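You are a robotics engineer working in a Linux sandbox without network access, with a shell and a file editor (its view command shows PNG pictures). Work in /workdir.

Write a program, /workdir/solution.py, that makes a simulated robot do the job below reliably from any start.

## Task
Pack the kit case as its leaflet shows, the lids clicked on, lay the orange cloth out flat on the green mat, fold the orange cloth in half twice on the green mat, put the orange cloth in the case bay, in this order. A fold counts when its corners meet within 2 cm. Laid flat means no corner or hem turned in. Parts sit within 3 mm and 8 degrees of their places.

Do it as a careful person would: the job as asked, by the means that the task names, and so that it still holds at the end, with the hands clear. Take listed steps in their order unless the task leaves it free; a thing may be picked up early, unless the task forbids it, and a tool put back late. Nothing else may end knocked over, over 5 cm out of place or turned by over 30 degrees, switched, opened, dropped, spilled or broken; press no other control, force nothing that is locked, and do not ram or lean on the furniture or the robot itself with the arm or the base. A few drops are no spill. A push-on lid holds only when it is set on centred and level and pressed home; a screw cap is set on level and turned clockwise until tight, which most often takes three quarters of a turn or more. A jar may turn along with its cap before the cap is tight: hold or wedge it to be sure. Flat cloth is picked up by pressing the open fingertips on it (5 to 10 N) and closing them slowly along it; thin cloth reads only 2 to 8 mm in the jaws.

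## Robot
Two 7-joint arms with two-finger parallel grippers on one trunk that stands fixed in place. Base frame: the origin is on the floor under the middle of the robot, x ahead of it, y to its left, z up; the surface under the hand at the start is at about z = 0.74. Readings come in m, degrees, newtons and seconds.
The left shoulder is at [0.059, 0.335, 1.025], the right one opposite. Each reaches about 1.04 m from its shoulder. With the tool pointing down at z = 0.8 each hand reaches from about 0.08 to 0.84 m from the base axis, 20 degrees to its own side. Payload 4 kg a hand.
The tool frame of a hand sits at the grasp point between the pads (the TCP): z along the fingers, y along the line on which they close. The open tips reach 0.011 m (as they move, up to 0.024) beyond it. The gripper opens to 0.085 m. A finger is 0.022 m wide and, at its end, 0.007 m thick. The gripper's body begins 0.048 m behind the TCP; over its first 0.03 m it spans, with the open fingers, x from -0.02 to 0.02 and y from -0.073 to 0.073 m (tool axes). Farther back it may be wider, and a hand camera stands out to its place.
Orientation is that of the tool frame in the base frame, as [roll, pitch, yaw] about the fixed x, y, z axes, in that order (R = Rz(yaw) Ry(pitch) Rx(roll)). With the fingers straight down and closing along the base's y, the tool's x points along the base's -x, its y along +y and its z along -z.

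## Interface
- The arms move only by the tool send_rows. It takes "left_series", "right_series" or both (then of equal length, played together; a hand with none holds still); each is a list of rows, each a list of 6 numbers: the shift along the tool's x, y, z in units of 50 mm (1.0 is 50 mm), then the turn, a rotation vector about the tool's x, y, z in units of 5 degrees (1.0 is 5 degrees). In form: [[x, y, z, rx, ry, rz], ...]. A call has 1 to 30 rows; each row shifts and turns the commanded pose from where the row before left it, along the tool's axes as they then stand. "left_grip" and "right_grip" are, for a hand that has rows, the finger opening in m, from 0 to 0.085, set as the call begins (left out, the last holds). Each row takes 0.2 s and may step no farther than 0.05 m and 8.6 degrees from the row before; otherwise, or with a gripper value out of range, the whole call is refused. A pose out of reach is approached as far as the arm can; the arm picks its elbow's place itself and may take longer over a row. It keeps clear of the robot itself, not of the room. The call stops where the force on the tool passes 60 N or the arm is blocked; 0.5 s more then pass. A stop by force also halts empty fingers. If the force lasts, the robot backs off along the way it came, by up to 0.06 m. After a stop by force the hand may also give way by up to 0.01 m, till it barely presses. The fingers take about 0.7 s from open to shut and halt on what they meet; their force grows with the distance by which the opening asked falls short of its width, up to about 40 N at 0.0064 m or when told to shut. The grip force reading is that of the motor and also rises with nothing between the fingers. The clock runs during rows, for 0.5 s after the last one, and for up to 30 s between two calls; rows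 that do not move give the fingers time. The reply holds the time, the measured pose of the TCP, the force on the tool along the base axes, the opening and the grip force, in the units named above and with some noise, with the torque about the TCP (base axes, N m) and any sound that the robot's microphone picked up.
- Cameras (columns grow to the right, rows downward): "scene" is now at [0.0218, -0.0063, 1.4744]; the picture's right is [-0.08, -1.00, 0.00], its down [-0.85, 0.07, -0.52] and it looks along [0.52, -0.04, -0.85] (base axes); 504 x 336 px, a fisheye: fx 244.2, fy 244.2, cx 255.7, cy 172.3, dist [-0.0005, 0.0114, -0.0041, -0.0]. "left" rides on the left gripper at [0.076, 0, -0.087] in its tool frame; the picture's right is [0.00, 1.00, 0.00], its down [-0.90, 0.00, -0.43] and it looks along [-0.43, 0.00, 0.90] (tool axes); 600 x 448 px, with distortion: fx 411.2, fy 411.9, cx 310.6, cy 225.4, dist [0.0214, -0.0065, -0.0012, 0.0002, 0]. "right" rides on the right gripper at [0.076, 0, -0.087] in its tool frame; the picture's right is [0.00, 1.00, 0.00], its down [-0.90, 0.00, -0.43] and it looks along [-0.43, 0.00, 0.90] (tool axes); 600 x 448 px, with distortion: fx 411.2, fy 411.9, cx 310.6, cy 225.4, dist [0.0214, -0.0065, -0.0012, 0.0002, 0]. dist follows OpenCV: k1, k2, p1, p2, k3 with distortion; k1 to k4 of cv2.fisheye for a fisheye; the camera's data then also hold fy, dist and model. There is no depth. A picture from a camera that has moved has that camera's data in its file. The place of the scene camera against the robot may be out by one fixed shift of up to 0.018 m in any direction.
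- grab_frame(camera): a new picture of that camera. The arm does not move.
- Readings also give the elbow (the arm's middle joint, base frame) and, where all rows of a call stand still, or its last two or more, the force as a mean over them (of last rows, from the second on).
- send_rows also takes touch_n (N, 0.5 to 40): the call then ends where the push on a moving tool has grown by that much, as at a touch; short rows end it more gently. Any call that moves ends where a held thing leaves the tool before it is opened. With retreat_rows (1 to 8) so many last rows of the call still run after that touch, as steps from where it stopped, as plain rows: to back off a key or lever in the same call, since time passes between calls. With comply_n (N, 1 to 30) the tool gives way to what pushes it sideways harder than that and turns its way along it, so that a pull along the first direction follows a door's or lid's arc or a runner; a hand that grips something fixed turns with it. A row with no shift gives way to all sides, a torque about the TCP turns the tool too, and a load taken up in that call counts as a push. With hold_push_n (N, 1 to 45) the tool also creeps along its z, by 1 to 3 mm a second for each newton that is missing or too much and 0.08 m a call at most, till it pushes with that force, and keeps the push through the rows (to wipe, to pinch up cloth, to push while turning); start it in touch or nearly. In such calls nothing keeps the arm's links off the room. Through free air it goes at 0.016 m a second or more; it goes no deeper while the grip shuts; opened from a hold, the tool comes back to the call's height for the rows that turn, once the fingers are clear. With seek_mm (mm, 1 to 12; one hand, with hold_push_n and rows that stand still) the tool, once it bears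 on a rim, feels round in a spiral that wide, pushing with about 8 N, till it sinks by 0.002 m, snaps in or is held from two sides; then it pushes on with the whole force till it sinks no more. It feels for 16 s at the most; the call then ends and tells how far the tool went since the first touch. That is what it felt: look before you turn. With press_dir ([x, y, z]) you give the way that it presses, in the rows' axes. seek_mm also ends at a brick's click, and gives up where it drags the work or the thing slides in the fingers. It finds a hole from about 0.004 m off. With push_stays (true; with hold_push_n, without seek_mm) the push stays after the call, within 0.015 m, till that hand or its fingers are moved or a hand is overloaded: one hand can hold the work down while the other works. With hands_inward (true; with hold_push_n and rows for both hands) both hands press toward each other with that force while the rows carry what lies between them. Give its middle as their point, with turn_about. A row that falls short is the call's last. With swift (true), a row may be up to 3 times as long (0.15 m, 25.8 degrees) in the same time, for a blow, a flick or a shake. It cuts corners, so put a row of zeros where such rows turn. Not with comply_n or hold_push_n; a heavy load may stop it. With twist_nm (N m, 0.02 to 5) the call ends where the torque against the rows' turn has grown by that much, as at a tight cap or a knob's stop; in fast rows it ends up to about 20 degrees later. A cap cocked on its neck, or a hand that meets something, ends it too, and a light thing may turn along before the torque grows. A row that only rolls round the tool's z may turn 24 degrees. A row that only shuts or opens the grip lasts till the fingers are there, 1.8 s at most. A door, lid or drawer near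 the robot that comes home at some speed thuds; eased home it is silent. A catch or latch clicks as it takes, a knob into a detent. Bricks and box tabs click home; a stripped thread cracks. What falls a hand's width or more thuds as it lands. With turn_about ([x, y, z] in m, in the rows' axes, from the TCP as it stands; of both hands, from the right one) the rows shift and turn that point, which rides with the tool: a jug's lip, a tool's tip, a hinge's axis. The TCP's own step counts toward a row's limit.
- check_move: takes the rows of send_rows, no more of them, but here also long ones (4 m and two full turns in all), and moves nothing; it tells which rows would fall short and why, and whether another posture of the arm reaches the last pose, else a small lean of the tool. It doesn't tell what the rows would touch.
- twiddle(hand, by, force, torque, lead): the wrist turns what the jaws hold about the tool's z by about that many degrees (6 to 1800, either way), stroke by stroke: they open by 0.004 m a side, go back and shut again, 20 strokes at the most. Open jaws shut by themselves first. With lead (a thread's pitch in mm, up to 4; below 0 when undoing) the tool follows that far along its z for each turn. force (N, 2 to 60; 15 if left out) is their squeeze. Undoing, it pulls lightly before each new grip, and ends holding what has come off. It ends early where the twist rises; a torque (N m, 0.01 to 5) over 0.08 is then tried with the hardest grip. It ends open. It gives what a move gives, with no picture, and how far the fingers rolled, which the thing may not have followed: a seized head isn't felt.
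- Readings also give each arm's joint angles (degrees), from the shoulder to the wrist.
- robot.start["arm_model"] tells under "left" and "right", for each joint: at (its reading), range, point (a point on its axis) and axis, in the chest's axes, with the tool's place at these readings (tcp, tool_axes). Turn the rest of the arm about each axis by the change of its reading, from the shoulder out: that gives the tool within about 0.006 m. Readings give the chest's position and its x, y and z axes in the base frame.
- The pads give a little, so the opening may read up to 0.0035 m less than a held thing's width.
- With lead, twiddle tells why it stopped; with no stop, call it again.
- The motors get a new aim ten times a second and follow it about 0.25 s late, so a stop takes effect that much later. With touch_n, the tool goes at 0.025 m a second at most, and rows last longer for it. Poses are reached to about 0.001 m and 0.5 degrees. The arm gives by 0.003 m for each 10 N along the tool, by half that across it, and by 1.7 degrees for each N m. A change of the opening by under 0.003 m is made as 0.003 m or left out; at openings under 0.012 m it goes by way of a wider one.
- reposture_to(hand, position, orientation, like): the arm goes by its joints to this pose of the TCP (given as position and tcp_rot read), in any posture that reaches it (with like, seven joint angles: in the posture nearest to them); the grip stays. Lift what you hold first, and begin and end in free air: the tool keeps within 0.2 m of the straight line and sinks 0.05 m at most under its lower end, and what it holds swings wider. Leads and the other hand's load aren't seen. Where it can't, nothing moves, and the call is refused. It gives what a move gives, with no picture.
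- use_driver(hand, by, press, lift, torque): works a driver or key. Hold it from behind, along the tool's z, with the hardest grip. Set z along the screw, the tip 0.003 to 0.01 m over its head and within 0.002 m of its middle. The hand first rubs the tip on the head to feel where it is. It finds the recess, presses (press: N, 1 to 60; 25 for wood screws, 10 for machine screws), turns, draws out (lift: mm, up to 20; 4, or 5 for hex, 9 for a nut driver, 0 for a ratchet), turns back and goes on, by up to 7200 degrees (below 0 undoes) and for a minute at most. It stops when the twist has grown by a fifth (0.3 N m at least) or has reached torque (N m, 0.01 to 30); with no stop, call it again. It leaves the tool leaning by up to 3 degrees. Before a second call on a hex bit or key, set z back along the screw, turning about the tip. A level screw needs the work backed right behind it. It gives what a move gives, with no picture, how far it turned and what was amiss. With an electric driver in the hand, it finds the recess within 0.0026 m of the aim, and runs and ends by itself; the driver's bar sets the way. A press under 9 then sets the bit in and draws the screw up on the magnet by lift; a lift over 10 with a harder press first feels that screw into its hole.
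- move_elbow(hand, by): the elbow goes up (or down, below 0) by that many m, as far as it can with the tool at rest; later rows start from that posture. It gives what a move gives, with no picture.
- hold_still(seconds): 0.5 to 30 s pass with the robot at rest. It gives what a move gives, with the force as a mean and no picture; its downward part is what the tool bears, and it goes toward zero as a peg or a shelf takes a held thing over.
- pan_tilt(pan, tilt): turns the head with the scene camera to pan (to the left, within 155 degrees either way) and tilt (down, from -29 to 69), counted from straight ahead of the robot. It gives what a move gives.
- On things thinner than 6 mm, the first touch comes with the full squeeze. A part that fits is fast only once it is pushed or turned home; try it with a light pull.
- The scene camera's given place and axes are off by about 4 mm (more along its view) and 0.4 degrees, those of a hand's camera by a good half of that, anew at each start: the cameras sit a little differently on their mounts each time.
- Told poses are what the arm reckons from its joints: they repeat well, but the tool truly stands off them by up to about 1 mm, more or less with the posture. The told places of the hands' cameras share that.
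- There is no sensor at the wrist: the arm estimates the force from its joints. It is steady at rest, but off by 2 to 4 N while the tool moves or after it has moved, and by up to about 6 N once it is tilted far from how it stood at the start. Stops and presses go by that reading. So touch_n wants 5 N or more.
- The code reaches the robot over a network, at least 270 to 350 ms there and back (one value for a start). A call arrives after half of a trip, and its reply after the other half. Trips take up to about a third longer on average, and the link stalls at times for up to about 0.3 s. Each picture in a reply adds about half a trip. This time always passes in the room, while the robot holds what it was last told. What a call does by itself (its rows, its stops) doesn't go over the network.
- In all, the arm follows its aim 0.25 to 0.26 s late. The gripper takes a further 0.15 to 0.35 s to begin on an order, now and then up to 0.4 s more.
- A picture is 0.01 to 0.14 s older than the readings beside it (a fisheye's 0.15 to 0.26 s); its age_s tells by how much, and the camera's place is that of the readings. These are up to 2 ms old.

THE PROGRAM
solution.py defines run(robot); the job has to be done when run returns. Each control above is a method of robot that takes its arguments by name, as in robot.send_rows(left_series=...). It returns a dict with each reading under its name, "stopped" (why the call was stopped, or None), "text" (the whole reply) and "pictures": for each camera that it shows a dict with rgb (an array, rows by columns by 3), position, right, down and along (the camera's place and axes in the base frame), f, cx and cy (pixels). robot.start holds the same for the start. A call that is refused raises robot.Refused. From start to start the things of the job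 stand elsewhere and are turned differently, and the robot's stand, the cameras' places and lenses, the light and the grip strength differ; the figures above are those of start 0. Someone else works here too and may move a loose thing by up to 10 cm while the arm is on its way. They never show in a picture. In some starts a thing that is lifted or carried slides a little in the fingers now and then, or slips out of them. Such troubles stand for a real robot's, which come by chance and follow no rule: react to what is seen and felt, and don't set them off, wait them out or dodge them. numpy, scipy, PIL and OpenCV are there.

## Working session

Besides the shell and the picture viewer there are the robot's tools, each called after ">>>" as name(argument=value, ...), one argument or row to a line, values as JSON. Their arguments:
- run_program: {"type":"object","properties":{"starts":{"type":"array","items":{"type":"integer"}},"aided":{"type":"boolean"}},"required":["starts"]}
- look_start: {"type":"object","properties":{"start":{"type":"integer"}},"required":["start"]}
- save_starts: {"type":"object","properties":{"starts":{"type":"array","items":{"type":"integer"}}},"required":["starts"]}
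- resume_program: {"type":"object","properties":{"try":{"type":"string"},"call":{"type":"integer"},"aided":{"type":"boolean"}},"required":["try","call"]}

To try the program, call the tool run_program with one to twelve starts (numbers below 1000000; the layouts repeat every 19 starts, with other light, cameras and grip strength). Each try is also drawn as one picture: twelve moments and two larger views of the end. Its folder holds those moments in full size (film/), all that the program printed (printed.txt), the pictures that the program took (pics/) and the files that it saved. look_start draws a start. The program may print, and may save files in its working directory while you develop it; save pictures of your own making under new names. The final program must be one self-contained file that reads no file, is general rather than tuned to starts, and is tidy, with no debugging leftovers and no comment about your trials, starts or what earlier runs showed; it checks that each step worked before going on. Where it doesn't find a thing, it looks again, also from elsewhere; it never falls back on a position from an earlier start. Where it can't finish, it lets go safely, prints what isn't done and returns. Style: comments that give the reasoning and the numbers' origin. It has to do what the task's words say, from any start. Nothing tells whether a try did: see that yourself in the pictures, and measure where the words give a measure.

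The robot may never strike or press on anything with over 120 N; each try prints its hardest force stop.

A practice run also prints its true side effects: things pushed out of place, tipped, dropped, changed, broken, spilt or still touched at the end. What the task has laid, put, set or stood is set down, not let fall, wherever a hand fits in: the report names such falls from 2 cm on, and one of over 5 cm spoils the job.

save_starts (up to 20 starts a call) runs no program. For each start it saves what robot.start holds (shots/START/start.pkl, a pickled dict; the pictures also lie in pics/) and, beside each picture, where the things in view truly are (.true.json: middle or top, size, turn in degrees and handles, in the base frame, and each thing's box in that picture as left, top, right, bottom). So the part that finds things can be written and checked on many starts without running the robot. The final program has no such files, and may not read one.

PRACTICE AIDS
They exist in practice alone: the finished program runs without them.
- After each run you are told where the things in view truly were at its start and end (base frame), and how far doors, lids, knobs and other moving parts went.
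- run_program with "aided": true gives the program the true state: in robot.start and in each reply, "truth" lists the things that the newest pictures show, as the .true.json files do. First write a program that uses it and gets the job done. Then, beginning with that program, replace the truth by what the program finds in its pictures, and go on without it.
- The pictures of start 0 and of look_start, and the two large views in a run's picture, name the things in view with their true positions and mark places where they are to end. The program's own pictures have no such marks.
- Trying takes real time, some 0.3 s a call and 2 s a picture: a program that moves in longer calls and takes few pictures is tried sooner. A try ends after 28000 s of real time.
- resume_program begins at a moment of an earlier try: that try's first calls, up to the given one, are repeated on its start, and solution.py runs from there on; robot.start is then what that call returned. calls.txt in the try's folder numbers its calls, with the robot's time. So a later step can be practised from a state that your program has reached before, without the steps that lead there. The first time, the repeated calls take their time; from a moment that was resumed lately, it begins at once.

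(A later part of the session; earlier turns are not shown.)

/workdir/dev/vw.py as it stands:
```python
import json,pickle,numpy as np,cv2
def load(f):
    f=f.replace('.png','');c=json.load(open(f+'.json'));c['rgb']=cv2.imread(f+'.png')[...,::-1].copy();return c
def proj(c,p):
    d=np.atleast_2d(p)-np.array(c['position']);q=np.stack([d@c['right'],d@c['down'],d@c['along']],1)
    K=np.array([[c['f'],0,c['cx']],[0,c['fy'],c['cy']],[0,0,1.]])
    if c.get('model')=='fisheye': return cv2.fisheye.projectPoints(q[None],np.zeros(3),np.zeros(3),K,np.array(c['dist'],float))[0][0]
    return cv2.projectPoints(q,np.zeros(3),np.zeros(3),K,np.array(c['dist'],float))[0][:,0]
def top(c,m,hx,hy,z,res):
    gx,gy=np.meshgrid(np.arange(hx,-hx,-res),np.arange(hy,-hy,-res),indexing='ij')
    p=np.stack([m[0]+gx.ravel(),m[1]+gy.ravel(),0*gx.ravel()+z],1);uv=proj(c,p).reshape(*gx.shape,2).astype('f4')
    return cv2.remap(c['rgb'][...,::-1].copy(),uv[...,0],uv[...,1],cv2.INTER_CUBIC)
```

```bash
cd /workdir; cat src/00_head.py src/10_motion.py
```

```text
"""Pack the kit case, then lay the cloth flat, fold it twice and stow it in the case's bay.

Lengths are in metres, angles in degrees, all in the base frame.  The sizes of the things are
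those of this kit and this cloth; where they are is always taken from the pictures.
"""
import functools
import itertools
from collections import namedtuple

import cv2
import numpy as np
from scipy.optimize import least_squares
from scipy.spatial.transform import Rotation

TABLE = 0.74                                # height of the bench and of the thin mat on it
HANDS = ('left', 'right')
SIDE = {'left': 1, 'right': -1}


class Trouble(Exception):
    """A step did not go as meant; whoever catches this looks again and repeats it."""


def vec(*values):
    return np.array(values, float)


def norm(v):
    return np.linalg.norm(v, axis=-1)


def unit(v):
    return v / max(norm(v), 1e-9)


def heading(angle):
    return vec(np.cos(np.radians(angle)), np.sin(np.radians(angle)))


def bearing(v):
    return np.degrees(np.arctan2(v[1], v[0]))


def wrap(angle, period=360):
    return (angle + period / 2) % period - period / 2


def turned(points, angle):
    c, s = heading(angle)
    return np.asarray(points) @ np.array([[c, s], [-s, c]])


def at_height(points, z):
    points = np.asarray(points, float)
    return np.concatenate([points, np.broadcast_to(z, points.shape[:-1])[..., None]], -1)


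def circle(radius, count=36):
    return radius * heading(np.arange(count) * 360 / count).T


# ---------------------------------------------------------------------------------- motion
# A pose is (x, y, z, yaw, lean x, lean y).  x, y, z is the end of the shut fingers.  The hand
# camera stands out toward yaw + 180 and the jaws close along yaw + 90.  The lean tips the
# fingers from straight down toward that horizontal direction, by its length in degrees.

TIP = 0.024                                 # the shut fingertips beyond the TCP
WRIST = 0.3335                              # fingertips to wrist centre, from the arm model
ARM = 0.715                                 # shoulder to wrist: 0.735 stretched, less a margin
SHOULDER = {hand: vec(0.059, 0.335 * SIDE[hand], 1.025) for hand in HANDS}
FINGERS_DOWN = np.diag([-1.0, 1.0, -1.0])
WIDE = 0.085
ROW_TIME = 0.2
ELBOW_UP = [0, 15, 0, 90, 0, 70, 0]         # the posture with every roll joint in mid-range


def pose(xy, z, yaw, lean=(0, 0)):
    return vec(xy[0], xy[1], z, yaw, lean[0], lean[1])


def shifted(p, xy=(0, 0), z=0.0):
    return p + vec(xy[0], xy[1], z, 0, 0, 0)


def tool_frame(p):
    """The TCP's place and axes at a pose."""
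    turn = Rotation.from_rotvec([p[5], -p[4], 0], degrees=True) \
        * Rotation.from_euler('z', p[3], degrees=True)
    axes = turn.as_matrix() @ FINGERS_DOWN
    return p[:3] - TIP * axes[:, 2], axes


def stretch_of(hand, p):
    return norm(p[:3] - WRIST * tool_frame(p)[1][:, 2] - SHOULDER[hand])


def reachable(hand, p, along=None):
    """The pose, leant away from the shoulder (or along a given line) till the arm gets there."""
    p = p.copy()
    away = unit((p[:3] - SHOULDER[hand])[:2])
    if along is not None:
        away = along * np.sign(along @ away)
    for _ in range(100):
        if stretch_of(hand, p) <= ARM:
            break
        p[4:] += 0.5 * away
    return p


def yaw_room(hand, p):
    """Degrees left before the last joint ends, which it does with the camera under the forearm."""
    middle = 180 * SIDE[hand] + bearing(p[:3] - SHOULDER[hand])
    return 170 - abs(p[3] - middle)


class Arms:
    """Moves the hands through poses.  Rows are worked out from the pose last read."""

    def __init__(self, robot):
        self.robot = robot
        self.readings = dict(robot.start)
        self.yaw = {hand: 0.0 for hand in HANDS}

    def frame(self, hand):
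        turn = Rotation.from_euler('xyz', self.readings[hand + '_tcp_rot'], degrees=True)
        return vec(*self.readings[hand + '_position']), turn.as_matrix()

    def pose(self, hand):
        tcp, axes = self.frame(hand)
        lean = unit(axes[:2, 2]) * np.degrees(np.arccos(np.clip(-axes[2, 2], -1, 1)))
        upright = Rotation.from_rotvec([-lean[1], lean[0], 0], degrees=True).as_matrix() @ axes
        yaw = self.yaw[hand] + wrap(bearing(-upright[:, 0]) - self.yaw[hand])
        return vec(*(tcp + TIP * axes[:, 2]), yaw, *lean)

    def width(self, hand):
        return self.readings[hand + '_grip_width']

    def push(self, hand):
        return vec(*self.readings[hand + '_contact_force'])

    def call(self, control, **arguments):
        try:
            reply = getattr(self.robot, control)(**arguments)
        except self.robot.Refused as refusal:
            raise Trouble(f'{control} was refused: {refusal}') from refusal
        self.readings.update(reply)
        return reply

    def play(self, paths, grips=None, **options):
        """One row per pose.  Any stop but the touch that was asked for is trouble."""
        series = {}
        for hand, path in paths.items():
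            frames = [self.frame(hand)] + [tool_frame(p) for p in path]
            series[hand] = [
                [*(axes.T @ (next_tcp - tcp) / 0.05).round(6).tolist(),
                 *(Rotation.from_matrix(axes.T @ next_axes).as_rotvec(degrees=True) / 5)
                 .round(6).tolist()]
                for (tcp, axes), (next_tcp, next_axes) in zip(frames, frames[1:])]
        opening = {hand + '_grip': float(width) for hand, width in (grips or {}).items()}
        count = len(path)
        for first in range(0, count, 20):       # 20 rows turn less than half way round
            rows = {hand + '_series': series[hand][first:first + 20] for hand in paths}
            reply = self.call('send_rows', **rows, **opening, **options)
            opening = {}
            for hand in paths:
                self.yaw[hand] = self.pose(hand)[3]
            if reply['stopped']:
                if 'seek_mm' in options or 'as much as was asked' in reply['stopped']:
                    return reply
                raise Trouble(reply['stopped'])
            if 'out of reach' in reply['text']:
                raise Trouble('a hand fell short of its pose')
        return reply

    def move(self, targets, grips=None, speed=0.2, settle=0, **options):
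        """Straight to the targets, at 8 degrees a row at most; then so many still rows."""
        starts = {hand: self.pose(hand) for hand in targets}
        count = 1
        for hand, target in targets.items():
            step = target - starts[hand]
            travel = norm(step[:3]) + TIP * np.radians(norm(step[4:]))
            count = max(count, travel / (speed * ROW_TIME), (abs(step[3]) + norm(step[4:])) / 8)
        shares = [*np.linspace(0, 1, int(np.ceil(count)) + 1)[1:], *[1] * settle]
        paths = {hand: [starts[hand] + share * (targets[hand] - starts[hand]) for share in shares]
                 for hand in targets}
        return self.play(paths, grips, **options)

    def go(self, hand, target, grip=None, **options):
        return self.move({hand: target}, None if grip is None else {hand: grip}, **options)

    def hold(self, grips, rows=1, **options):
        """Set the fingers with the hands standing still."""
        return self.play({hand: [self.pose(hand)] * rows for hand in grips}, grips, **options)

    def rise(self, hands, z, **options):
        """Straight up to a height, if not there yet."""
        poses = {hand: self.pose(hand) for hand in hands}
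        targets = {hand: reachable(hand, shifted(p, z=z - p[2]))
                   for hand, p in poses.items() if p[2] < z - 0.002}
        if targets:
            self.move(targets, **options)

    @staticmethod
    def rest(hand):
        """Beside the work, high above it and out of the other arm's way."""
        return pose((0.40, 0.40 * SIDE[hand]), 1.0, 180 * SIDE[hand])

    def park(self, hands):
        self.rise(hands, 0.88)
        self.move({hand: self.rest(hand) for hand in hands}, {hand: WIDE for hand in hands})

    def unwind(self, hand):
        """To the resting pose by the joints, which also puts the elbow in its best place."""
        tcp, _ = tool_frame(self.rest(hand))
        self.call('reposture_to', hand=hand, position=tcp.tolist(), orientation=[180, 0, 0],
                  like=ELBOW_UP)
        self.yaw[hand] = 180.0 * SIDE[hand]
```

```bash
cd /workdir; cat src/20_vision.py src/28_eyes.py; cat dev/hook.py dev/y4.py dev/t.py
```

```text
# ---------------------------------------------------------------------------------- pictures
# A colour is (hue, half width of its hue band, least saturation), with room for a colour cast.

COLOURS = {'red': (-2, 11, 0.45), 'yellow': (45, 10, 0.55), 'blue': (224, 25, 0.40),
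           'green': (148, 35, 0.18), 'cloth': (19, 13, 0.36), 'wood': (24, 16, 0.30),
           'dark': (15, 13, 0.25)}
GRID = 0.05                                 # pitch of the lines printed on the mat
MAT = vec(0.46, 0.41)


def finger_reach(width):
    """How far the fingertips stand beyond the TCP: they swing on 57 mm links."""
    return TIP - 0.057 * (1 - np.cos(np.arcsin((width / 2 - 0.005) / 0.057)))


class View:
    """A picture and its camera.  fix is a shift and a turn of the camera along its own axes."""

    def __init__(self, picture, fix=np.zeros(6)):
        self.rgb = np.ascontiguousarray(picture['rgb'], np.uint8)
        self.told = vec(*picture['position']), np.array(
            [picture[axis] for axis in ('right', 'down', 'along')], float).T
        self.focal = vec(picture['f'], picture.get('fy', picture['f']))
        self.centre = vec(picture['cx'], picture['cy'])
        self.dist = vec(*picture.get('dist', [0] * 5))
        self.fisheye = picture.get('model') == 'fisheye'
        self.smooth = cv2.GaussianBlur(self.rgb.astype(np.float32) / 255, (0, 0), 0.7)
        self.hue, self.saturation, self.value = cv2.split(
            cv2.cvtColor(self.smooth, cv2.COLOR_RGB2HSV))
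        self.clear = np.ones(self.value.shape, np.uint8)
        self.correct(fix)

    def correct(self, fix):
        origin, axes = self.told
        self.origin = origin + axes @ fix[:3]
        self.axes = axes @ Rotation.from_rotvec(fix[3:]).as_matrix()

    def hide_fingers(self, tcp, axes, width):
        """Mark what the hand's own fingers cover: each pad and the links that widen behind it."""
        reach, inner = finger_reach(width), width / 2

        def box(half, across, along):
            return list(itertools.product((-half, half), across, along))

        pad = box(0.012, (inner + 0.0005, inner + 0.009), (reach + 0.001, reach - 0.039))
        knuckle = box(0.014, (inner + 0.006, inner + 0.021), (reach - 0.022, reach - 0.045))
        links = box(0.021, (0.03, inner + 0.04), (-0.045, -0.055))
        for corners, side in itertools.product((pad, pad[2:4] + pad[6:] + knuckle, knuckle + links), (1, -1)):
            pixels = self.pixels(tcp + vec(*corners) * (1, side, 1) @ axes.T)
            cv2.fillConvexPoly(self.clear, cv2.convexHull(pixels.round().astype(np.int32)), 0)

    def pixels(self, points):
        local = (points - self.origin) @ self.axes
        flat = local[..., :2] / np.maximum(local[..., 2:], 1e-3)
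        flat = flat * np.minimum(1, (30 if self.fisheye else 1.6) / (norm(flat)[..., None] + 1e-9))
        x, y = flat[..., 0], flat[..., 1]
        r2 = x * x + y * y + 1e-12
        if self.fisheye:
            angle = np.arctan(np.sqrt(r2))
            bent = angle * np.polyval([*self.dist[3::-1], 1], angle ** 2)
            return flat * (bent / np.sqrt(r2))[..., None] * self.focal + self.centre
        k1, k2, p1, p2, k3 = self.dist
        radial = 1 + r2 * (k1 + r2 * (k2 + r2 * k3))
        return np.stack([x * radial + 2 * p1 * x * y + p2 * (r2 + 2 * x * x),
                         y * radial + 2 * p2 * x * y + p1 * (r2 + 2 * y * y)], -1) \
            * self.focal + self.centre

    def rays(self, pixels):
        """Directions in the camera's own axes."""
        flat = ((np.asarray(pixels, float) - self.centre) / self.focal).reshape(-1, 1, 2)
        straighten = cv2.fisheye.undistortPoints if self.fisheye else cv2.undistortPoints
        return at_height(straighten(flat, np.eye(3), self.dist).reshape(-1, 2), 1.0)

    def hit(self, rays, z=TABLE):
        """Where rays meet the level z."""
        ways = rays @ self.axes.T
        return self.origin[:2] + ways[:, :2] * ((z - self.origin[2]) / np.minimum(ways[:, 2], -1e-3))[:, None]

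    def colour(self, name):
        hue, band, least = COLOURS[name]
        return ((abs(wrap(self.hue - hue)) < band) & (self.saturation > least)
                & (self.value > 0.08) & (self.clear > 0)).astype(np.uint8)

    def gradients(self):
        """The colour gradient's squares and product, summed over the three channels."""
        soft = cv2.GaussianBlur(self.smooth, (0, 0), 0.7)
        gy, gx = np.gradient(soft, axis=(0, 1)) / (soft.max(2, keepdims=True) + 0.15)
        return np.stack([(gx * gx).sum(2), (gx * gy).sum(2), (gy * gy).sum(2)], -1) \
            * self.clear[..., None]

    def edge(self, pixels, normals):
        """How clear an edge runs across each normal, 0 to 1; grain alone gives about 0.2."""
        nx, ny = normals.T
        weights = np.stack([nx * nx, 2 * nx * ny, ny * ny], -1).astype(np.float32)
        square = (self.sample(self.gradients, pixels) * weights).sum(-1)
        slope = np.sqrt(np.maximum(square, 0))
        return slope / (slope + 0.025)

    def sees(self, points):
        return self.sample(self.clear, self.pixels(points).reshape(1, -1, 2))[0] > 0.9

    @staticmethod
    def sample(image, pixels):
        """The image at those pixels (an array of rows by columns by 2); zero outside it."""
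        return cv2.remap(image.astype(np.float32), pixels.astype(np.float32), None, cv2.INTER_LINEAR)


class Plan:
    """A raster over the bench: rows run along x, columns along y."""

    def __init__(self, low, high, step):
        self.low, self.step = vec(*low), step
        self.xy = np.stack(np.meshgrid(*(np.arange(a, b, step) for a, b in zip(low, high)),
                                       indexing='ij'), -1)

    def of(self, view, image, z=TABLE):
        return view.sample(image, view.pixels(at_height(self.xy, z)))

    def place(self, points):
        """From OpenCV's (column, row) to the base frame."""
        return self.low + self.step * np.asarray(points, float)[..., ::-1]

    def cell(self, xy):
        return ((np.asarray(xy) - self.low) / self.step)[..., ::-1]

    def disc(self, radius):
        size = 2 * int(round(radius / self.step)) + 1
        return cv2.getStructuringElement(cv2.MORPH_ELLIPSE, (size, size))

    def best(self, score):
        index = np.unravel_index(np.argmax(score), score.shape)
        return self.xy[index], score[index]


def grid_rays(view):
    """Rays through the middles of the mat's pale lines, found as ridges of brightness."""
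    mat = cv2.morphologyEx(view.colour('green'), cv2.MORPH_CLOSE, np.ones((5, 5)))
    mat = cv2.erode(mat, np.ones((11, 11)), borderValue=0) > 0
    level = cv2.GaussianBlur(np.log(view.smooth.mean(2) + 0.02), (0, 0), 1.2)
    gy, gx = np.gradient(level)
    (gxy, gxx), gyy = np.gradient(gx), np.gradient(gy, axis=0)
    bend = (gxx + gyy) / 2 - np.hypot((gxx - gyy) / 2, gxy) - 1e-9
    across = 0.5 * np.arctan2(2 * gxy, gxx - gyy) + np.pi / 2
    offset = -(gx * np.cos(across) + gy * np.sin(across)) / bend
    if not mat.any():
        return np.zeros((0, 3))
    rows, columns = np.nonzero(mat & (abs(offset) < 0.6) & (bend < 0.4 * np.percentile(bend[mat], 2)))
    shift = offset[rows, columns, None] * heading(np.degrees(across[rows, columns])).T
    pixels = np.stack([columns, rows], 1) + shift
    return view.rays(pixels[::max(len(pixels) // 700, 1)])


def calibrate(views):
    """How a hand's camera really sits on its mount.

    The grid lies still while the hand turns, so there is one shift and turn of the camera that
    makes all views agree on it.  The prior is the stated 2 to 3 mm and quarter of a degree.
    """
    rays = [grid_rays(view) for view in views]
    points = np.concatenate([view.hit(r) for view, r in zip(views, rays)])
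    if len(points) < 300:
        raise Trouble("the mat's grid is not in view")
    middle = points.mean(0)

    def beat(angle):
        return np.exp(2j * np.pi * turned(points - middle, -angle) / GRID).mean(0)

    angle = max(np.arange(-45, 45, 0.5), key=lambda a: abs(beat(a)).sum())
    guess = np.r_[np.zeros(6), np.angle(beat(angle)) * GRID / 2 / np.pi, np.radians(angle)]

    def misfit(x):
        for view in views:
            view.correct(x[:6])
        seen = np.concatenate([view.hit(r) for view, r in zip(views, rays)])
        off = wrap(turned(seen - middle, -np.degrees(x[8])) - x[6:8], GRID)
        nearest = np.where(abs(off[:, 0]) < abs(off[:, 1]), off[:, 0], off[:, 1])
        return np.r_[nearest, x[:3] * 0.3, x[3:6] * 0.2]

    room = np.repeat([0.012, 0.02, 0.02], 3)
    bounds = guess - room, guess + room
    for loss, scale in (('soft_l1', 0.001), ('cauchy', 0.0004)):
        guess = least_squares(misfit, guess, bounds=bounds, loss=loss, f_scale=scale, x_scale=0.001).x
    if np.median(abs(misfit(guess))) > 0.001:
        raise Trouble("the views of the mat's grid do not agree")
    return guess[:6]


def strokes(corners, closed=True):
    """A line through the corners as pieces of about 4 mm, each given by its two ends."""
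    corners = np.asarray(corners, float)
    pieces = []
    for a, b in list(zip(corners, np.roll(corners, -1, 0)))[:None if closed else -1]:
        stops = np.linspace(a, b, max(round(norm(b - a) / 0.004), 1) + 1)
        pieces += zip(stops, stops[1:])
    return np.array(pieces)


def fit_edges(sights, moved, spans, steps):
    """Move a model till its edges lie on those in the pictures.

    sights pairs each view with the model's strokes in it; moved(points, values) places them.
    All values within the spans are tried, so that no single edge can catch the fit, and then
    twice more on finer steps.  Gives the values and the mean clearness of the edges.
    """
    best, steps = np.zeros(len(spans)), vec(*steps)
    counts = np.ceil(spans / steps)
    sights = [(view, lines[view.sees(lines.mean(1))]) for view, lines in sights]
    sights = [(view, lines) for view, lines in sights if len(lines)]
    if not sights:
        return best, 0.0
    for _ in range(3):
        trials = np.array(list(itertools.product(*(np.arange(-n, n + 1) for n in counts))))
        total = 0
        for view, lines in sights:
            ends = view.pixels(moved(lines, best))
            middle, run = ends.mean(1), ends[:, 1] - ends[:, 0]
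            normals = run[:, ::-1] * (1, -1) / (norm(run)[:, None] + 1e-9)
            rates = [view.pixels(moved(lines, best + step)).mean(1) - middle for step in np.diag(steps)]
            total = total + view.edge(middle + np.tensordot(trials, rates, 1), normals).sum(1)
        best = best + trials[np.argmax(total)] * steps
        steps, counts = steps / 3, [3] * len(steps)
    return best, total.max() / sum(len(lines) for _, lines in sights)


def rectangle(size):
    return np.array([(-1, -1), (1, -1), (1, 1), (-1, 1)]) * size / 2


def find_rectangle(views, colour, size, z, plan, yaws=(0,)):
    """Where a colour fills a rectangle and not the 3 cm round it: middle, yaw and a score to 1."""
    seen = sum(plan.of(view, view.clear, z) for view in views)
    share = sum(plan.of(view, view.colour(colour), z) for view in views) / np.maximum(seen, 1e-3)
    reach = int((norm(size) / 2 + 0.045) / plan.step)
    around = np.stack(np.mgrid[-reach:reach + 1, -reach:reach + 1], -1) * plan.step
    found = []
    for yaw in yaws:
        out = (abs(turned(around, -yaw)) - size / 2).max(-1)
        inside, band = out < 0, (out >= 0) & (out < 0.03)
        score = cv2.filter2D(share, -1, inside / inside.sum() - band / band.sum(),
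                             borderType=cv2.BORDER_CONSTANT)
        xy, value = plan.best(score)
        found.append((xy, yaw, value))
    return max(found, key=lambda entry: entry[2])


# ---------------------------------------------------------------------------------- looking

class Eyes:
    """Takes the pictures, with each hand's camera corrected once it has been calibrated."""

    def __init__(self, arms):
        self.arms = arms
        self.fix = {camera: np.zeros(6) for camera in (*HANDS, 'scene')}
        self.mounts = {hand: [] for hand in HANDS}

    def reading_offset(self, hand):
        """The pose readings stand up to 1 mm off the frame in which the camera's place is told.

        That offset is fixed in the room while the mount turns with the hand, so pictures at
        several yaws tell them apart.
        """
        model = [np.hstack([np.eye(3), axes]) for _, axes in self.mounts[hand]] + [0.5 * np.eye(3, 6)]
        told = [place for place, _ in self.mounts[hand]] + [np.zeros(3)]
        return np.linalg.lstsq(np.concatenate(model), np.concatenate(told), rcond=None)[0][:3]

    def look(self, camera):
        picture = dict(self.arms.call('grab_frame', camera=camera)['pictures'][camera])
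        if camera not in HANDS:
            return View(picture)
        tcp, axes = self.arms.frame(camera)
        self.mounts[camera].append((picture['position'] - tcp, axes))
        picture['position'] = picture['position'] - self.reading_offset(camera)
        view = View(picture, self.fix[camera])
        view.hide_fingers(tcp, axes, self.arms.width(camera))
        return view

    def look_from(self, hand, p, grip=None):
        self.arms.go(hand, reachable(hand, p), grip, settle=1)
        return self.look(hand)

    def overhead(self, hand, xy, grip=None):
        """From 45 cm over xy; the hand leans by the camera's own 25 degrees to look straight down."""
        self.arms.rise([hand], 0.88)
        return self.look_from(hand, pose(xy - vec(0.022, 0), 1.06, 180 * SIDE[hand], (25, 0)), grip)

    def find_work(self):
        """The mat and the case, roughly, from the head's camera.  Both hands must be at rest."""
        bench = Plan((0.1, -0.9), (1.1, 0.9), 0.005)
        for pan, tilt in ((0, 55), (30, 50), (-30, 50)):
            self.arms.call('pan_tilt', pan=pan, tilt=tilt)
            view = self.look('scene')
            mat, _, mat_score = find_rectangle([view], 'green', MAT, TABLE, bench)
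            case, yaw, case_score = find_rectangle([view], 'wood', CASE, TABLE + 0.015, bench,
                                                   range(-40, 41, 5))
            if min(mat_score, case_score) > 0.4:
                return mat, Case(case, yaw), view
        raise Trouble('the mat and the case are nowhere to be seen')

    def calibrate(self, hand, mat):
        """One view of the mat from high up and three low ones with the hand turned; gives the first."""
        side = SIDE[hand]
        views = [self.overhead(hand, mat, WIDE)]
        for z, yaw in ((0.93, 180), (0.87, 90), (0.87, 260)):
            views.append(self.look_from(hand, pose(mat + vec(-0.14, 0.08 * side), z, yaw * side)))
        try:
            self.fix[hand] = calibrate(views)
        except Trouble as trouble:
            print(f'The {hand} camera stays as told: {trouble}.')
        views[0].correct(self.fix[hand])
        return views[0]




# ---- development hook (never in the final program)
import time as _t
_out=open('log.txt','w',buffering=1); _t0=_t.time(); TRUTH={}; _n=[0]
_troubles=[0]; MAX_TROUBLES=4
def say(*a):
    print(*a,file=_out)
    if a and a[0]=='TROUBLE':
        _troubles[0]+=1
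        if _troubles[0]>=MAX_TROUBLES: raise SystemExit('too many troubles')
_KNOWN=['clock','chest position','chest axes','head pan, tilt']+[h+'_'+k for h in HANDS for k in['position','tcp_rot','contact_force','moment','grip_width','finger_force','joint angles','elbow','mean force']]+['stops so far']
import os as _os
_last=[None]
def _pic(): return max(_os.listdir('pics'))[:-4]
_call=Arms.call
def _logged(self,control,**a):
    try: r=_call(self,control,**a)
    except Trouble as e: say('REFUSED',e); raise
    _n[0]+=1
    for t in r.get('truth',[]) or []:
        o=TRUTH.get(t['name']); TRUTH[t['name']]=t
        if 'tilt' in t and (not o or t['centre']!=o['centre'] and norm(vec(*t['centre'])-o['centre'])>.0015 or abs(t['tilt']-o['tilt'])>1) and any(k in t['name'] for k in('pot','pusher','kit case')): say('TRUTH',t['name'],t['centre'],'tilt',t['tilt'],'yaw',t['yaw'])
    if control=='grab_frame':
        t=TRUTH.get('orange cloth'); c=(t['own_corners'],t['lies_open'],t['top_z']) if t else (); say(_n[0],'pic',a['camera'],_pic(),*(c if c!=_last[0] else ())); _last[0]=c; return r
    extra=[l[:220] for l in r['text'].split('\n') if l.split(':')[0] not in _KNOWN and 'allow a turn' not in l]
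    opt={k:v for k,v in a.items() if 'series' not in k and 'grip' not in k and k not in('position','orientation','like')}
    for h in HANDS:
        if h+'_series' in a or a.get('hand')==h:
            p=self.pose(h); say(_n[0],h[0],*['%.4f'%v for v in p[:3]],*['%.0f'%v for v in p[3:]],'F',*r[h+'_contact_force'],'w',r[h+'_grip_width'],r[h+'_finger_force'],'q',*[int(v) for v in r[h+'_joint angles']],'t',r['clock'],round(_t.time()-_t0),opt or '',extra or ''); extra=None
    return r
Arms.call=_logged
def run(robot):
    arms=Arms(robot); eyes=Eyes(arms)
    for h in HANDS: arms.unwind(h)
    mat,case,view=eyes.find_work()
    eyes.calibrate('left',mat); say('FIX',eyes.fix['left'])
    kit=Kit(arms,eyes,case,LEAFLET_ORDER); kit.find_case(); say('ORDER',kit.case.colour_order(view))
    kit.pack(); say('PACKED',len(kit.packed))
    arms.park(['left'])
import glob,json,pickle,sys,os
_src=''.join(open(f).read() for f in sorted(glob.glob('/workdir/src/*.py')))
exec(compile(_src,'src','exec'))
sys.path.insert(0,'/workdir/dev')
from vw import load
from mont import mont
np.set_printoptions(precision=4,suppress=True,linewidth=200)
CAMAX=np.array([[0,1,0],[-.9023,0,-.4311],[-.4311,0,.9023]]).T
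def say(*a): print(*a)
def V(f,fix=np.zeros(6),w=.085):
    c=load(f); v=View(c,fix); v.file=f
    if 'scene' not in f:
        u,_,vt=np.linalg.svd(CAMAX); ca=u@vt
        axes=v.told[1]@ca.T; tcp=v.told[0]-axes@vec(.076,0,-.087); v.hide_fingers(tcp,axes,w); v.tcp=tcp; v.tool=axes
    return v
def pics(run,cam=''): return sorted(glob.glob(f'/workdir/runs/{run}/pics/*{cam}.png'))
def bgr(v): return v.rgb[...,::-1].copy()

import re
def log(run):
    """pictures of a run with the width, truth so far"""
    out=[];w={'l':.085,'r':.085};T={};pose_={}
    for l in open(f'/workdir/runs/{run}/log.txt'):
        t=l.split()
        if len(t)>12 and t[1] in'lr' and 'w' in t: w[t[1]]=float(t[t.index('w')+1]); pose_[t[1]]=vec(*map(float,t[2:8]))
        elif t and t[0]=='TRUTH':
            m=re.match(r'TRUTH (.*) (\[.*\]) tilt (\S+)',l)
            if m: T[m[1]]=vec(*eval(m[2]),float(m[3]))
        elif len(t)>3 and t[1]=='pic': out.append(dict(n=int(t[0]),cam=t[2],file=f'/workdir/runs/{run}/pics/{t[3].rstrip(".")}',w=w.get(t[2][0],0),T=dict(T),pose=pose_.get(t[2][0])))
    return out
def runfix(run,cam='left'): return calibrate([V(e['file']) for e in log(run) if e['cam']==cam][:4])
PARTS=[(c,k) for k in('pot','lid') for c in LEAFLET_ORDER]+[('dark','pusher')]
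TN=lambda p:{'pot':'%s parts pot','lid':'%s pot lid','pusher':'%s pusher'}[p[1]]%p[0]
def layout(s):
    T={}
    for f in glob.glob(f'/workdir/shots/{s%19}/**/*.true.json',recursive=True):
        d=json.load(open(f)); d=d if isinstance(d,list) else d.get('things',d)
        for t in d: T[t['name']]=vec(*t.get('centre',t.get('top',[0,0,0])),0)
    return T
```

```bash
cd /workdir; cat src/30_kit.py; sed -n 1,80p src/25_things.py
```

```text
# ---------------------------------------------------------------------------------- packing the kit

PACKER = 'left'                             # the case stands on this hand's side
PUSHER = ('dark', 'pusher')
CARRY_Z = 0.85                              # a held part's foot then clears the packed ones
HOVER_Z = 0.84
FOUND = 0.55                                # a part in view scores about 0.8, anything else under 0.5


def name_of(part):
    return ' '.join(part)


class Kit:
    """Pots into their wells, lids onto their pots, then the pusher, as the leaflet numbers them."""

    def __init__(self, arms, eyes, case, order):
        self.arms, self.eyes, self.case = arms, eyes, case
        self.homes = {(colour, kind): well for kind in ('pot', 'lid') for colour, well in zip(order, WELLS)}
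        self.homes[PUSHER] = HOLE
        self.packed = set()
        self.places = {}
        self.cloth = np.zeros((0, 2))

    def loose(self):
        return [part for part in self.homes if part not in self.packed]

    def find_case(self):
        """From straight above where it last was: first by its colour, then by its edges."""
        for shift in ((-0.05, 0), (-0.10, -0.10), (-0.10, 0.10)):
            view = self.eyes.overhead(PACKER, self.case.xy + shift)
            case, clearness = self.case.refitted([view], 0.008, 0.0013)
            if clearness < 0.65:
                plan = Plan(self.case.xy - 0.35, self.case.xy + 0.35, 0.003)
                xy, yaw, _ = find_rectangle([view], 'wood', CASE, BLOCK_TOP, plan, range(-45, 46, 3))
                case, clearness = Case(xy, yaw).refitted([view], 0.012, 0.0015)
            if clearness >= 0.65:
                self.case = case
                return view
        raise Trouble('the case is not to be seen')

    def survey(self):
        """Find the case and the loose parts; they lie before the case and on the mat."""
        views = [self.find_case()]
        views += [self.eyes.overhead(PACKER, self.case.xy + vec(-0.18, y), WIDE) for y in (0.09, -0.11, -0.31)]
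        plan = Plan(self.case.xy - vec(0.45, 0.62), self.case.xy + vec(0.2, 0.32), 0.002)
        self.places = {}
        self.spot(views, plan)
        cloth = sum(plan.of(view, view.colour('cloth'), TABLE + 0.01) for view in views) \
            > 0.7 * sum(plan.of(view, view.clear, TABLE + 0.01) for view in views) + 0.1
        cloth = cv2.morphologyEx(cloth.astype(np.uint8), cv2.MORPH_OPEN, plan.disc(0.014)) > 0
        self.cloth = plan.xy[cloth & (self.case.distance(plan.xy) > 0.01)][::7]

    def spot(self, views, plan):
        """Note where these views show loose parts; gives those that they show."""
        seen = {}
        for part in self.loose():
            found = find_part(views, part, plan, lambda xy: self.case.distance(xy) > 0.005)
            if found and found[0][1] > FOUND:
                seen[part] = found[0][0]
        self.places.update(seen)
        return seen

    def grasp_yaw(self, part, opening):
        """The yaw that leaves the open fingers and their links most room."""
        xy = self.places[part]

        def room(yaw):
            along = np.array([side * (opening / 2 + out) for side in (1, -1) for out in (0.004, 0.02)])
            fingers = xy + along[:, None] * heading(yaw + 90)
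            gaps = [0.03, self.case.distance(fingers).min()]
            gaps += [norm(fingers - place).min() - SHAPES[other[1]].radius
                     for other, place in self.places.items() if other != part]
            if len(self.cloth):
                gaps.append(norm(fingers[:, None] - self.cloth).min() + 0.005)
            return min(gaps) - 1e-5 * abs(yaw - 90)

        return max(range(70, 250, 10), key=room)

    def close_look(self, part, opening):
        """Hover over the part and find it again: it may have been moved meanwhile."""
        for _ in range(3):
            if part not in self.places:
                self.survey()
                continue
            self.arms.rise([PACKER], HOVER_Z)
            xy = self.places[part]
            view = self.eyes.look_from(PACKER, pose(xy, HOVER_Z, self.grasp_yaw(part, opening)), opening)
            if part not in self.spot([view], Plan(xy - 0.13, xy + 0.13, 0.002)):
                del self.places[part]
            elif norm(self.places[part] - xy) < 0.01:
                return
        raise Trouble(f'the {name_of(part)} is not to be found')

    def take(self, part):
        """Grip the standing part.  Gives its foot in the tool's axes, and the in-hand fit of that."""
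        arms, shape = self.arms, SHAPES[part[1]]
        opening = 2 * shape.radius + 0.018
        self.close_look(part, opening)
        grip = pose(self.places[part], TABLE + shape.grip, self.grasp_yaw(part, opening))
        arms.go(PACKER, shifted(grip, z=shape.height - shape.grip + 0.025), speed=0.1)
        if arms.go(PACKER, grip, speed=0.025, settle=1, touch_n=7)['stopped']:
            raise Trouble(f'the fingers met something on their way to the {name_of(part)}')
        # 9 mm under the width gives the full squeeze, so that the part does not swing in the pads.
        arms.hold({PACKER: 2 * shape.radius - 0.009}, 2)
        view = self.eyes.look(PACKER)
        xy, clearness = fit_standing([view], part[1], arms.pose(PACKER)[:2], TABLE, 0.005)
        if not self.holds(part) or clearness < 0.6:
            raise Trouble(f'the {name_of(part)} is not in the jaws')
        del self.places[part]
        fingertips, axes = arms.pose(PACKER)[:3], arms.frame(PACKER)[1]
        return (at_height(xy, TABLE) - fingertips) @ axes, fit_held(view, part[1], fingertips, axes)

    def holds(self, part):
        return abs(self.arms.width(PACKER) + 0.001 - 2 * SHAPES[part[1]].radius) < 0.004

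    def aim(self, part, grasp):
        """Look past the held part at its place.  Gives that place, the part's foot and its tilt."""
        arms, (foot, (first_shift, first_tilt, _)) = self.arms, grasp
        for _ in range(3):
            yaw = 90 + self.case.yaw
            arms.rise([PACKER], CARRY_Z)
            view = self.eyes.look_from(PACKER, pose(self.case.at(self.homes[part]) + 0.03 * heading(yaw), CARRY_Z, yaw))
            if not self.holds(part):
                raise Trouble(f'the {name_of(part)} has slipped out')
            case, clearness = self.case.refitted([view], 0.005, 0.0007)
            if clearness > 0.6:
                break
            self.find_case()
        else:
            raise Trouble('the case is not where it was seen')
        self.case = case
        place = case.at(self.homes[part])
        if part[1] == 'lid':
            place, score = fit_part([view], (part[0], 'pot'), place, CASE_FLOOR, 0.003)
            if score < 0.4:
                raise Trouble(f'the {part[0]} pot does not stand open in its well')
        shift, tilt, _ = fit_held(view, part[1], arms.pose(PACKER)[:3], arms.frame(PACKER)[1])
        slide, tilt = shift - first_shift, tilt - first_tilt
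        say('HELD', part, (foot * 1000).round(1), (slide * 1000).round(1), round(tilt, 1), round(clearness, 2))
        # The fit scatters by half a millimetre and a degree; smaller changes are none.
        if norm(slide) < 0.0012 and abs(tilt) < 2.5:
            return place, foot, 0.0
        return place, foot + slide * (1, 0, 1), tilt if abs(tilt) > 2.5 else 0.0

    def insert(self, part, place, foot, tilt):
        """Twist the part in like a cork.

        The wells leave 0.6 mm all round, less than the arm's error, and their chamfers are too
        rough to guide a straight push.  While the part turns, friction acts round it and no
        longer against its sliding to the middle.
        """
        arms, shape = self.arms, SHAPES[part[1]]

        def with_foot_at(z, twist):
            yaw = 90 + self.case.yaw + twist
            p = pose(place, z, yaw, tilt * heading(yaw))
            p[:3] -= tool_frame(p)[1] @ foot
            return p

        arms.go(PACKER, with_foot_at(shape.mouth + 0.018, -25), settle=1)
        arms.go(PACKER, with_foot_at(shape.mouth + 0.002, -25), speed=0.05, settle=1)
        twists = [*np.linspace(-25, 25, 8), *np.linspace(25, -25, 9)[1:], -19, -13, -7, 0]
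        slow_end = max(shape.mouth - 0.006, shape.seat + 0.002)
        heights = [*np.linspace(shape.mouth + 0.0015, slow_end, 16), *np.linspace(slow_end, shape.seat - 0.002, 5)[1:]]
        heard = arms.play({PACKER: list(map(with_foot_at, heights, twists))}, touch_n=12)['text']

        def depth_left():
            return (arms.pose(PACKER)[:3] + arms.frame(PACKER)[1] @ foot)[2] - shape.seat

        if part[1] == 'lid' and depth_left() < 0.0045:
            heard += arms.play({PACKER: [arms.pose(PACKER)] * 7}, hold_push_n=25)['text']
        say('INSERT', part, round(depth_left() * 1000, 1), 'snap' in heard)
        return depth_left() < 0.003, 'snap' in heard

    def let_go(self, part):
        self.arms.hold({PACKER: 2 * SHAPES[part[1]].radius + 0.012}, 2)
        self.arms.rise([PACKER], CARRY_Z)

    def seated(self, part):
        """Does the part stand upright at its place?  Tilted by 8 degrees its top is 5 mm off."""
        yaw, home = 90 + self.case.yaw, self.case.at(self.homes[part])
        view = self.eyes.look_from(PACKER, pose(home + 0.02 * heading(yaw), CARRY_Z + 0.01, yaw), WIDE)
        case, clearness = self.case.refitted([view], 0.005, 0.0007)
        if clearness > 0.6:
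            self.case = case
        home = self.case.at(self.homes[part])
        xy, score = fit_part([view], part, home, SHAPES[part[1]].seat, 0.006)
        say('SEATED', part, ((xy - home) * 1000).round(1), round(score, 2), round(clearness, 2))
        return score > FOUND and norm(xy - home) < (0.005 if part == PUSHER else 0.003)

    def press_lid(self, part):
        """Shut fingertips on the lid's middle, with the 30 N that the firmest push fit takes."""
        arms = self.arms
        top = pose(self.case.at(self.homes[part]), SHAPES['lid'].seat + SHAPES['lid'].height, 90 + self.case.yaw)
        arms.go(PACKER, shifted(top, z=0.025), 0.01, settle=2)
        heard = arms.go(PACKER, shifted(top, z=-0.004), speed=0.025, touch_n=6)['text']
        heard += arms.play({PACKER: [arms.pose(PACKER)] * 8}, hold_push_n=30)['text']
        height = arms.pose(PACKER)[2] - top[2]
        arms.rise([PACKER], CARRY_Z)
        say('PRESS', part, round(height * 1000, 1), 'snap' in heard)
        return 'snap' in heard or height < 0.002

    def put(self, part):
        grasp = self.take(part)
        for _ in range(3):
            home, clicked = self.insert(part, *self.aim(part, grasp))
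            if home:
                break
        else:
            raise Trouble(f'the {name_of(part)} does not go in')
        self.let_go(part)
        if part[1] == 'lid' and not clicked and not self.press_lid(part):
            raise Trouble(f'the {name_of(part)} did not click')
        if not self.seated(part):
            raise Trouble(f'the {name_of(part)} does not sit right')
        self.packed.add(part)

    def pack(self):
        self.survey()
        for part in self.loose():
            for _ in range(3):
                try:
                    self.put(part)
                    break
                except Trouble as trouble:
                    say('TROUBLE', trouble)
                    self.eyes.look(PACKER)
                    self.arms.hold({PACKER: 0.06}, 2)
                    self.arms.rise([PACKER], CARRY_Z)
                    self.places = {}


# ---------------------------------------------------------------------------------- the kit's things
# The case, in its own frame: a tray with 6 mm walls and, along its front, a block with the wells.

CASE = vec(0.236, 0.240)
CASE_FLOOR = TABLE + 0.006
BLOCK_TOP = TABLE + 0.022
WALL_TOP = TABLE + 0.030
BLOCK_BACK = -0.060
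WELLS = [vec(-0.089, 0.084), vec(-0.089, 0.024), vec(-0.089, -0.036)]
HOLE = vec(-0.089, -0.090)
BAY_MIDDLE = vec(0.026, 0)
LEAFLET_ORDER = ('red', 'yellow', 'blue')   # the pots from left to right

# The parts are turned shapes.  hulls: convex lengths from the top down, as (radius, height).
# rings: edges on the top.  grip: the fingertips' height over the foot.  seat: the foot's height
# once packed.  mouth: the height of the opening that it goes into.
Shape = namedtuple('Shape', 'radius height hulls rings grip seat mouth')
SHAPES = {
    'pot': Shape(0.022, 0.042, [[(0.022, 0), (0.022, 0.042)]], [0.0219, 0.0191],
                 0.021, CASE_FLOOR, BLOCK_TOP),
    'lid': Shape(0.022, 0.016, [[(0.0219, 0.007), (0.0219, 0.015), (0.0213, 0.016)]], [0.0213],
                 0.0065, CASE_FLOOR + 0.036, CASE_FLOOR + 0.042),
    'pusher': Shape(0.012, 0.056, [[(0.009, 0.030), (0.012, 0.040), (0.012, 0.050), (0.009, 0.056)],
                                   [(0.0088, 0), (0.0088, 0.030)]], [0.009],
                    0.032, CASE_FLOOR, BLOCK_TOP)}


class Case:
    def __init__(self, xy, yaw):
        self.xy, self.yaw = xy, yaw

    def at(self, local):
        return self.xy + turned(local, self.yaw)

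    def local(self, xy):
        return turned(xy - self.xy, -self.yaw)

    def distance(self, xy):
        return norm(np.maximum(abs(self.local(xy)) - CASE / 2, 0))

    def edges(self):
        """The block's top, both edges of each well's chamfer and both of the walls' top."""
        x, y = CASE / 2
        loops = [at_height([(-x, -y), (BLOCK_BACK, -y), (BLOCK_BACK, y), (-x, y)], BLOCK_TOP),
                 at_height([(BLOCK_BACK, -y), (x, -y), (x, y), (BLOCK_BACK, y),
                            (BLOCK_BACK, y - 0.006), (x - 0.006, y - 0.006),
                            (x - 0.006, 0.006 - y), (BLOCK_BACK, 0.006 - y)], WALL_TOP)]
        for middle, radius in [*((well, 0.0226) for well in WELLS), (HOLE, 0.0094)]:
            loops += [at_height(middle + circle(radius + wider), BLOCK_TOP - 0.0015 + wider)
                      for wider in (0, 0.0015)]
        lines = np.concatenate([strokes(loop) for loop in loops])
        return at_height(self.at(lines[..., :2]), lines[..., 2])

    def refitted(self, views, span, step):
        """The case as these views show it, and how clearly.  It turns about its middle well."""
        pivot, lines = self.at(WELLS[1]), self.edges()

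        def moved(points, values):
            return at_height(pivot + values[:2] + turned(points[..., :2] - pivot, values[2]), points[..., 2])

        sights = []
        for view in views:
            covered = cv2.dilate(sum(view.colour(name) for name in LEAFLET_ORDER), np.ones((7, 7)))
            sights.append((view, lines[view.sample(covered, view.pixels(lines.mean(1))[None])[0] < 0.5]))
        degrees = np.degrees(1 / 0.15)          # per metre of shift at the case's far end
        values, clearness = fit_edges(sights, moved, [span, span, span * degrees],
                                      [step, step, step * degrees])
        return Case(moved(at_height(self.xy, 0), values)[:2], self.yaw + values[2]), clearness

    def colour_order(self, view):
        """The colour tags on the front, under the wells; they repeat the leaflet's picture."""
        patch = np.stack(np.meshgrid(np.linspace(-0.012, 0.012, 9), np.linspace(0.006, 0.016, 5)), -1)
        shares = {}
        for index, well in enumerate(WELLS):
            front = np.stack([0 * patch[..., 0] - CASE[0] / 2, well[1] + patch[..., 0]], -1)
            pixels = view.pixels(at_height(self.at(front), TABLE + patch[..., 1]))
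            for name in LEAFLET_ORDER:
                shares[index, name] = view.sample(view.colour(name), pixels).mean()
        order = max(itertools.permutations(LEAFLET_ORDER),
                    key=lambda order: sum(shares[entry] for entry in enumerate(order)))
```

```bash
cd /workdir; cat dev/lib2.py; echo ------; cat dev/x10.py; echo ------; cat dev/x11.py; echo ------; cat dev/x15.py; echo -----; cat dev/x16.py; echo ----; cat dev/x7.py
```

```text
def bar(c,z,phi,w,tilt=0,inward=False,lim=0.715):
    u=dirv(phi); c=V(*c[:2])
    T={'left':P([*(c+w*u),z],180+phi,-tilt*u),'right':P([*(c-w*u),z],phi-(180 if inward else 360),tilt*u)}
    return {h:reach(h,T[h],lim=lim) for h in H}
def pinchN(b,A,w=0.05,f=9,z0=0.758):
    def T(z):
        return {h:np.r_[A[h][:2],z,A[h][3:]] for h in A}
    b.go2({h:reach(h,a,lim=0.72) for h,a in T(0.81).items()},{h:w for h in A},still=0)
    b.go2(T(z0),speed=0.12)
    for h in A: b.go(h,T(0.73)[h],touch_n=5,speed=0.025,still=0)
    b.play({h:[b.pose(h)]*2 for h in A},{h:0.009 for h in A},hold_push_n=f,tag='PINCH')
    b.play({h:[b.pose(h)]*2 for h in A},{h:0 for h in A},tag='PINCH')
    b.go2({h:b.pose(h)+np.r_[0,0,0.015,0,0,0] for h in A},speed=0.07,tag='GRIP')
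def bars(b,seq,**k): return b.play({h:[s[h] for s in seq] for h in H},**k)
def glide(b,f,n,**k): return bars(b,[f(t) for t in np.arange(1,n+1)/n],**k)
def land(b,end,d,hang,phi,w,slide=0.07,zend=0.75,**k):
    L=hang+slide; top=0.74+hang+0.01
    b.go2(bar(end-d*L,top+0.015,phi,w,**k),speed=0.15,still=3)
    glide(b,lambda t:bar(end-d*L*(1-t),zend+(top-zend)*(1-t)**1.15,phi,w,**k),16)
def letgo(b,hs,d,w=0.02):
    b.play({h:[b.pose(h)]*2 for h in hs},{h:w for h in hs})
    b.go2({h:reach(h,b.pose(h)+np.r_[d*0.01,0.07,0,0,0],lim=0.72) for h in hs},speed=0.1,still=0)
def over_edge(b,edge,y,hang,w,end,zend=0.75,**k):
    b.go2(bar(V(edge-0.045,y),0.76+hang,90,w,**k),speed=0.18,still=0)
    b.go2(bar(V(edge-0.04,y),0.79,90,w,**k),speed=0.15,still=0)
    b.go2(bar(V(edge+0.03,y),0.775,90,w,**k),speed=0.12,still=0)
    b.go2(bar(V(end-0.02,y),0.765,90,w,**k),speed=0.12,still=0)
    b.go2(bar(V(end,y),zend,90,w,**k),speed=0.1)
------
def run(robot):
    b=Bot(robot); b.look('right'); mat=V(*b.truth['green mat']['top']); edge=mat[0]-0.245
    C=b.corners(); c=C.mean(0)[:2]; w=0.1265-0.016
    b.go2(bar(c,0.95,90,w+0.03,inward=True),speed=0.22,still=0)
    pinchN(b,bar(c,0.74,90,w,inward=True),w=0.036,f=7,z0=0.754)
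    b.go2(bar(c,0.95,90,w,inward=True),speed=0.15,still=0)
    phi=15; d=dirv(phi+90); end=V(edge+0.18,mat[1]+0.01)+d*0.0875; c1=end-d*0.245
    glide(b,lambda t:bar(c+(c1-c)*t,0.95,90+(phi-90)*t,w,inward=True),14); b.look('scene')
    land(b,end,d,0.175,phi,w,inward=True); b.look('right')
    letgo(b,H,d)
    b.go2(bar(end,0.92,phi+20,w+0.06,inward=True),speed=0.22,still=0)
    overview(b,mat)
------
def run(robot):
    b=Bot(robot); b.look('right'); mat=V(*b.truth['green mat']['top']); edge=mat[0]-0.245
    C=b.corners(); e=(C[0]+C[3]-C[1]-C[2])[:2]; phi=ang(e)+90; c=C.mean(0)[:2]+dirv(phi)*0.0875; w=0.0875-0.02
    b.go2(bar(c,0.92,phi,w+0.04,10),speed=0.22,still=0)
    pinchN(b,bar(c,0.74,phi,w,10),w=0.05,f=7)
    b.go2(bar(c,0.90,phi,w,10),speed=0.15,still=0); b.look('scene')
    over_edge(b,edge,mat[1]+0.06,0.127,w,edge+0.21,0.753,tilt=10); b.look('right')
    letgo(b,H,dirv(0))
    b.go2(bar(V(edge+0.2,mat[1]+0.06),0.92,90,w+0.1),speed=0.22,still=0)
    overview(b,mat)
------
def run(robot):
    b=Bot(robot); b.look('right'); b.look('scene'); bay=V(*b.truth['case bay']['top'])
    C=b.corners(); xf=0.668; y=C[:,1].mean()+0.0875; w=0.0675
    def B(x,y,z,lx=0,lim=0.72,tilt=6):
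        T=bar(V(x,y),z,90,w,tilt,lim=2)
        for h in H: T[h][4]+=lx
        return {h:reach(h,T[h],lim=lim) for h in H}
    b.go2(bar(V(xf,y),0.92,90,w+0.04,10),speed=0.22,still=0)
    bite,op=0.034,0.040; x=xf-bite+op/2
    b.go2(B(x,y,0.81,-2),{h:op for h in H},still=0); b.go2(B(x,y,0.76,-2),speed=0.12)
    for h in H: b.go(h,B(x,y,0.73,-2)[h],touch_n=5,speed=0.025,still=0)
    b.play({h:[b.pose(h)]*3 for h in H},hold_push_n=7,tag='PINCH'); b.look('right')
    for g in (0.032,0.024,0.016,0.008,0):
        b.play({h:[b.pose(h)+V(-0.004,0,0,0,0,0)] for h in H},{h:g for h in H},tag='PINCH')
        if g==0.016: b.look('right')
    b.go2({h:b.pose(h)+np.r_[0,0,0.015,0,0,0] for h in H},speed=0.03,tag='GRIP')
    b.look('left'); b.look('right')
    b.go2(B(xf,y,0.96),speed=0.15,still=0,tag='GRIP'); b.look('scene')
    b.go2(B(xf-0.1,y,0.96),speed=0.15,still=3); b.look('scene')
-----
def run(robot):
    b=Bot(robot); b.look('scene'); bay=V(*b.truth['case bay']['top'])
    w=0.0675
    def B(x,y,z,lx=0,lim=0.72,tilt=6):
        T=bar(V(x,y),z,90,w,tilt,lim=2)
        for h in H: T[h][4]+=lx
        return {h:reach(h,T[h],lim=lim) for h in H}
    x0=bay[0]-0.086+0.012; x1=bay[0]+0.086-0.045; y=bay[1]-0.015
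    b.go2(B(x0,y,0.94),speed=0.15,still=3); b.look('scene')
    b.go2(B(x0,y,0.86),speed=0.1)
    glide(b,lambda t:B(x0+(x1-x0)*t,y,0.757+0.103*(1-t)**0.9),12); b.look('scene'); b.look('right')
    b.play({h:[b.pose(h)]*2 for h in H},{h:0.03 for h in H},tag='GRIP');b.look('right')
    b.go2({h:reach(h,b.pose(h)+np.r_[0.01,0,0.07,0,0,0],lim=0.72) for h in H},speed=0.1,still=0);b.look('right')
    b.go2({'right':P([0.5,-0.2,1.0],-180),'left':reach('left',P([bay[0]-0.08,bay[1],0.95],180,(25,0)))},{h:0.085 for h in H}); b.look('left')
----
def pinch2(b,pts,yaws,w=0.034,f=7,lean=(0,0)):
    T=lambda z:{h:reach(h,P([*pts[h][:2],z],yaws[h],(lean[0],-SG[h]*lean[1])),lim=0.72) for h in H}
    b.go2(T(0.80),{h:w for h in H},still=0)
    b.go2(T(0.754),speed=0.12)
    for h in H: b.go(h,T(0.73)[h],touch_n=5,speed=0.025,still=0)
    b.play({h:[b.pose(h)]*2 for h in H},{h:0 for h in H},hold_push_n=f,tag='PINCH')
    b.go2({h:b.pose(h)+np.r_[0,0,0.008,0,0,0] for h in H},{h:0 for h in H},speed=0.05,tag='GRIP')
def run(robot):
    b=Bot(robot); b.look('right'); b.look('scene'); mat=V(*b.truth['green mat']['top'])
    edge=mat[0]-0.245; Y={'left':270,'right':-270}
    C=b.corners(); xm=C[:,0].mean(); y=C[:,1].mean(); w=0.1265-0.016
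    pinch2(b,{h:V(xm,y+SG[h]*w) for h in H},Y)
    b.look('left');b.look('scene')
    both(b,xm,y,0.95,w,Y,(0,5),still=0);b.look('scene')
    both(b,xm-0.16,y,0.95,w,Y,(0,5),still=0)
    x0=xm-0.16
    paths={h:[P([x0+0.26*t,y+SG[h]*w,0.75+0.2*(1-t)**1.3],Y[h],(0,-SG[h]*5)) for t in np.linspace(0,1,16)[1:]] for h in H}
    b.play(paths);b.look('scene');b.look('left')
    release(b,H,w=0.02); b.look('left')
    overview(b,mat)
```

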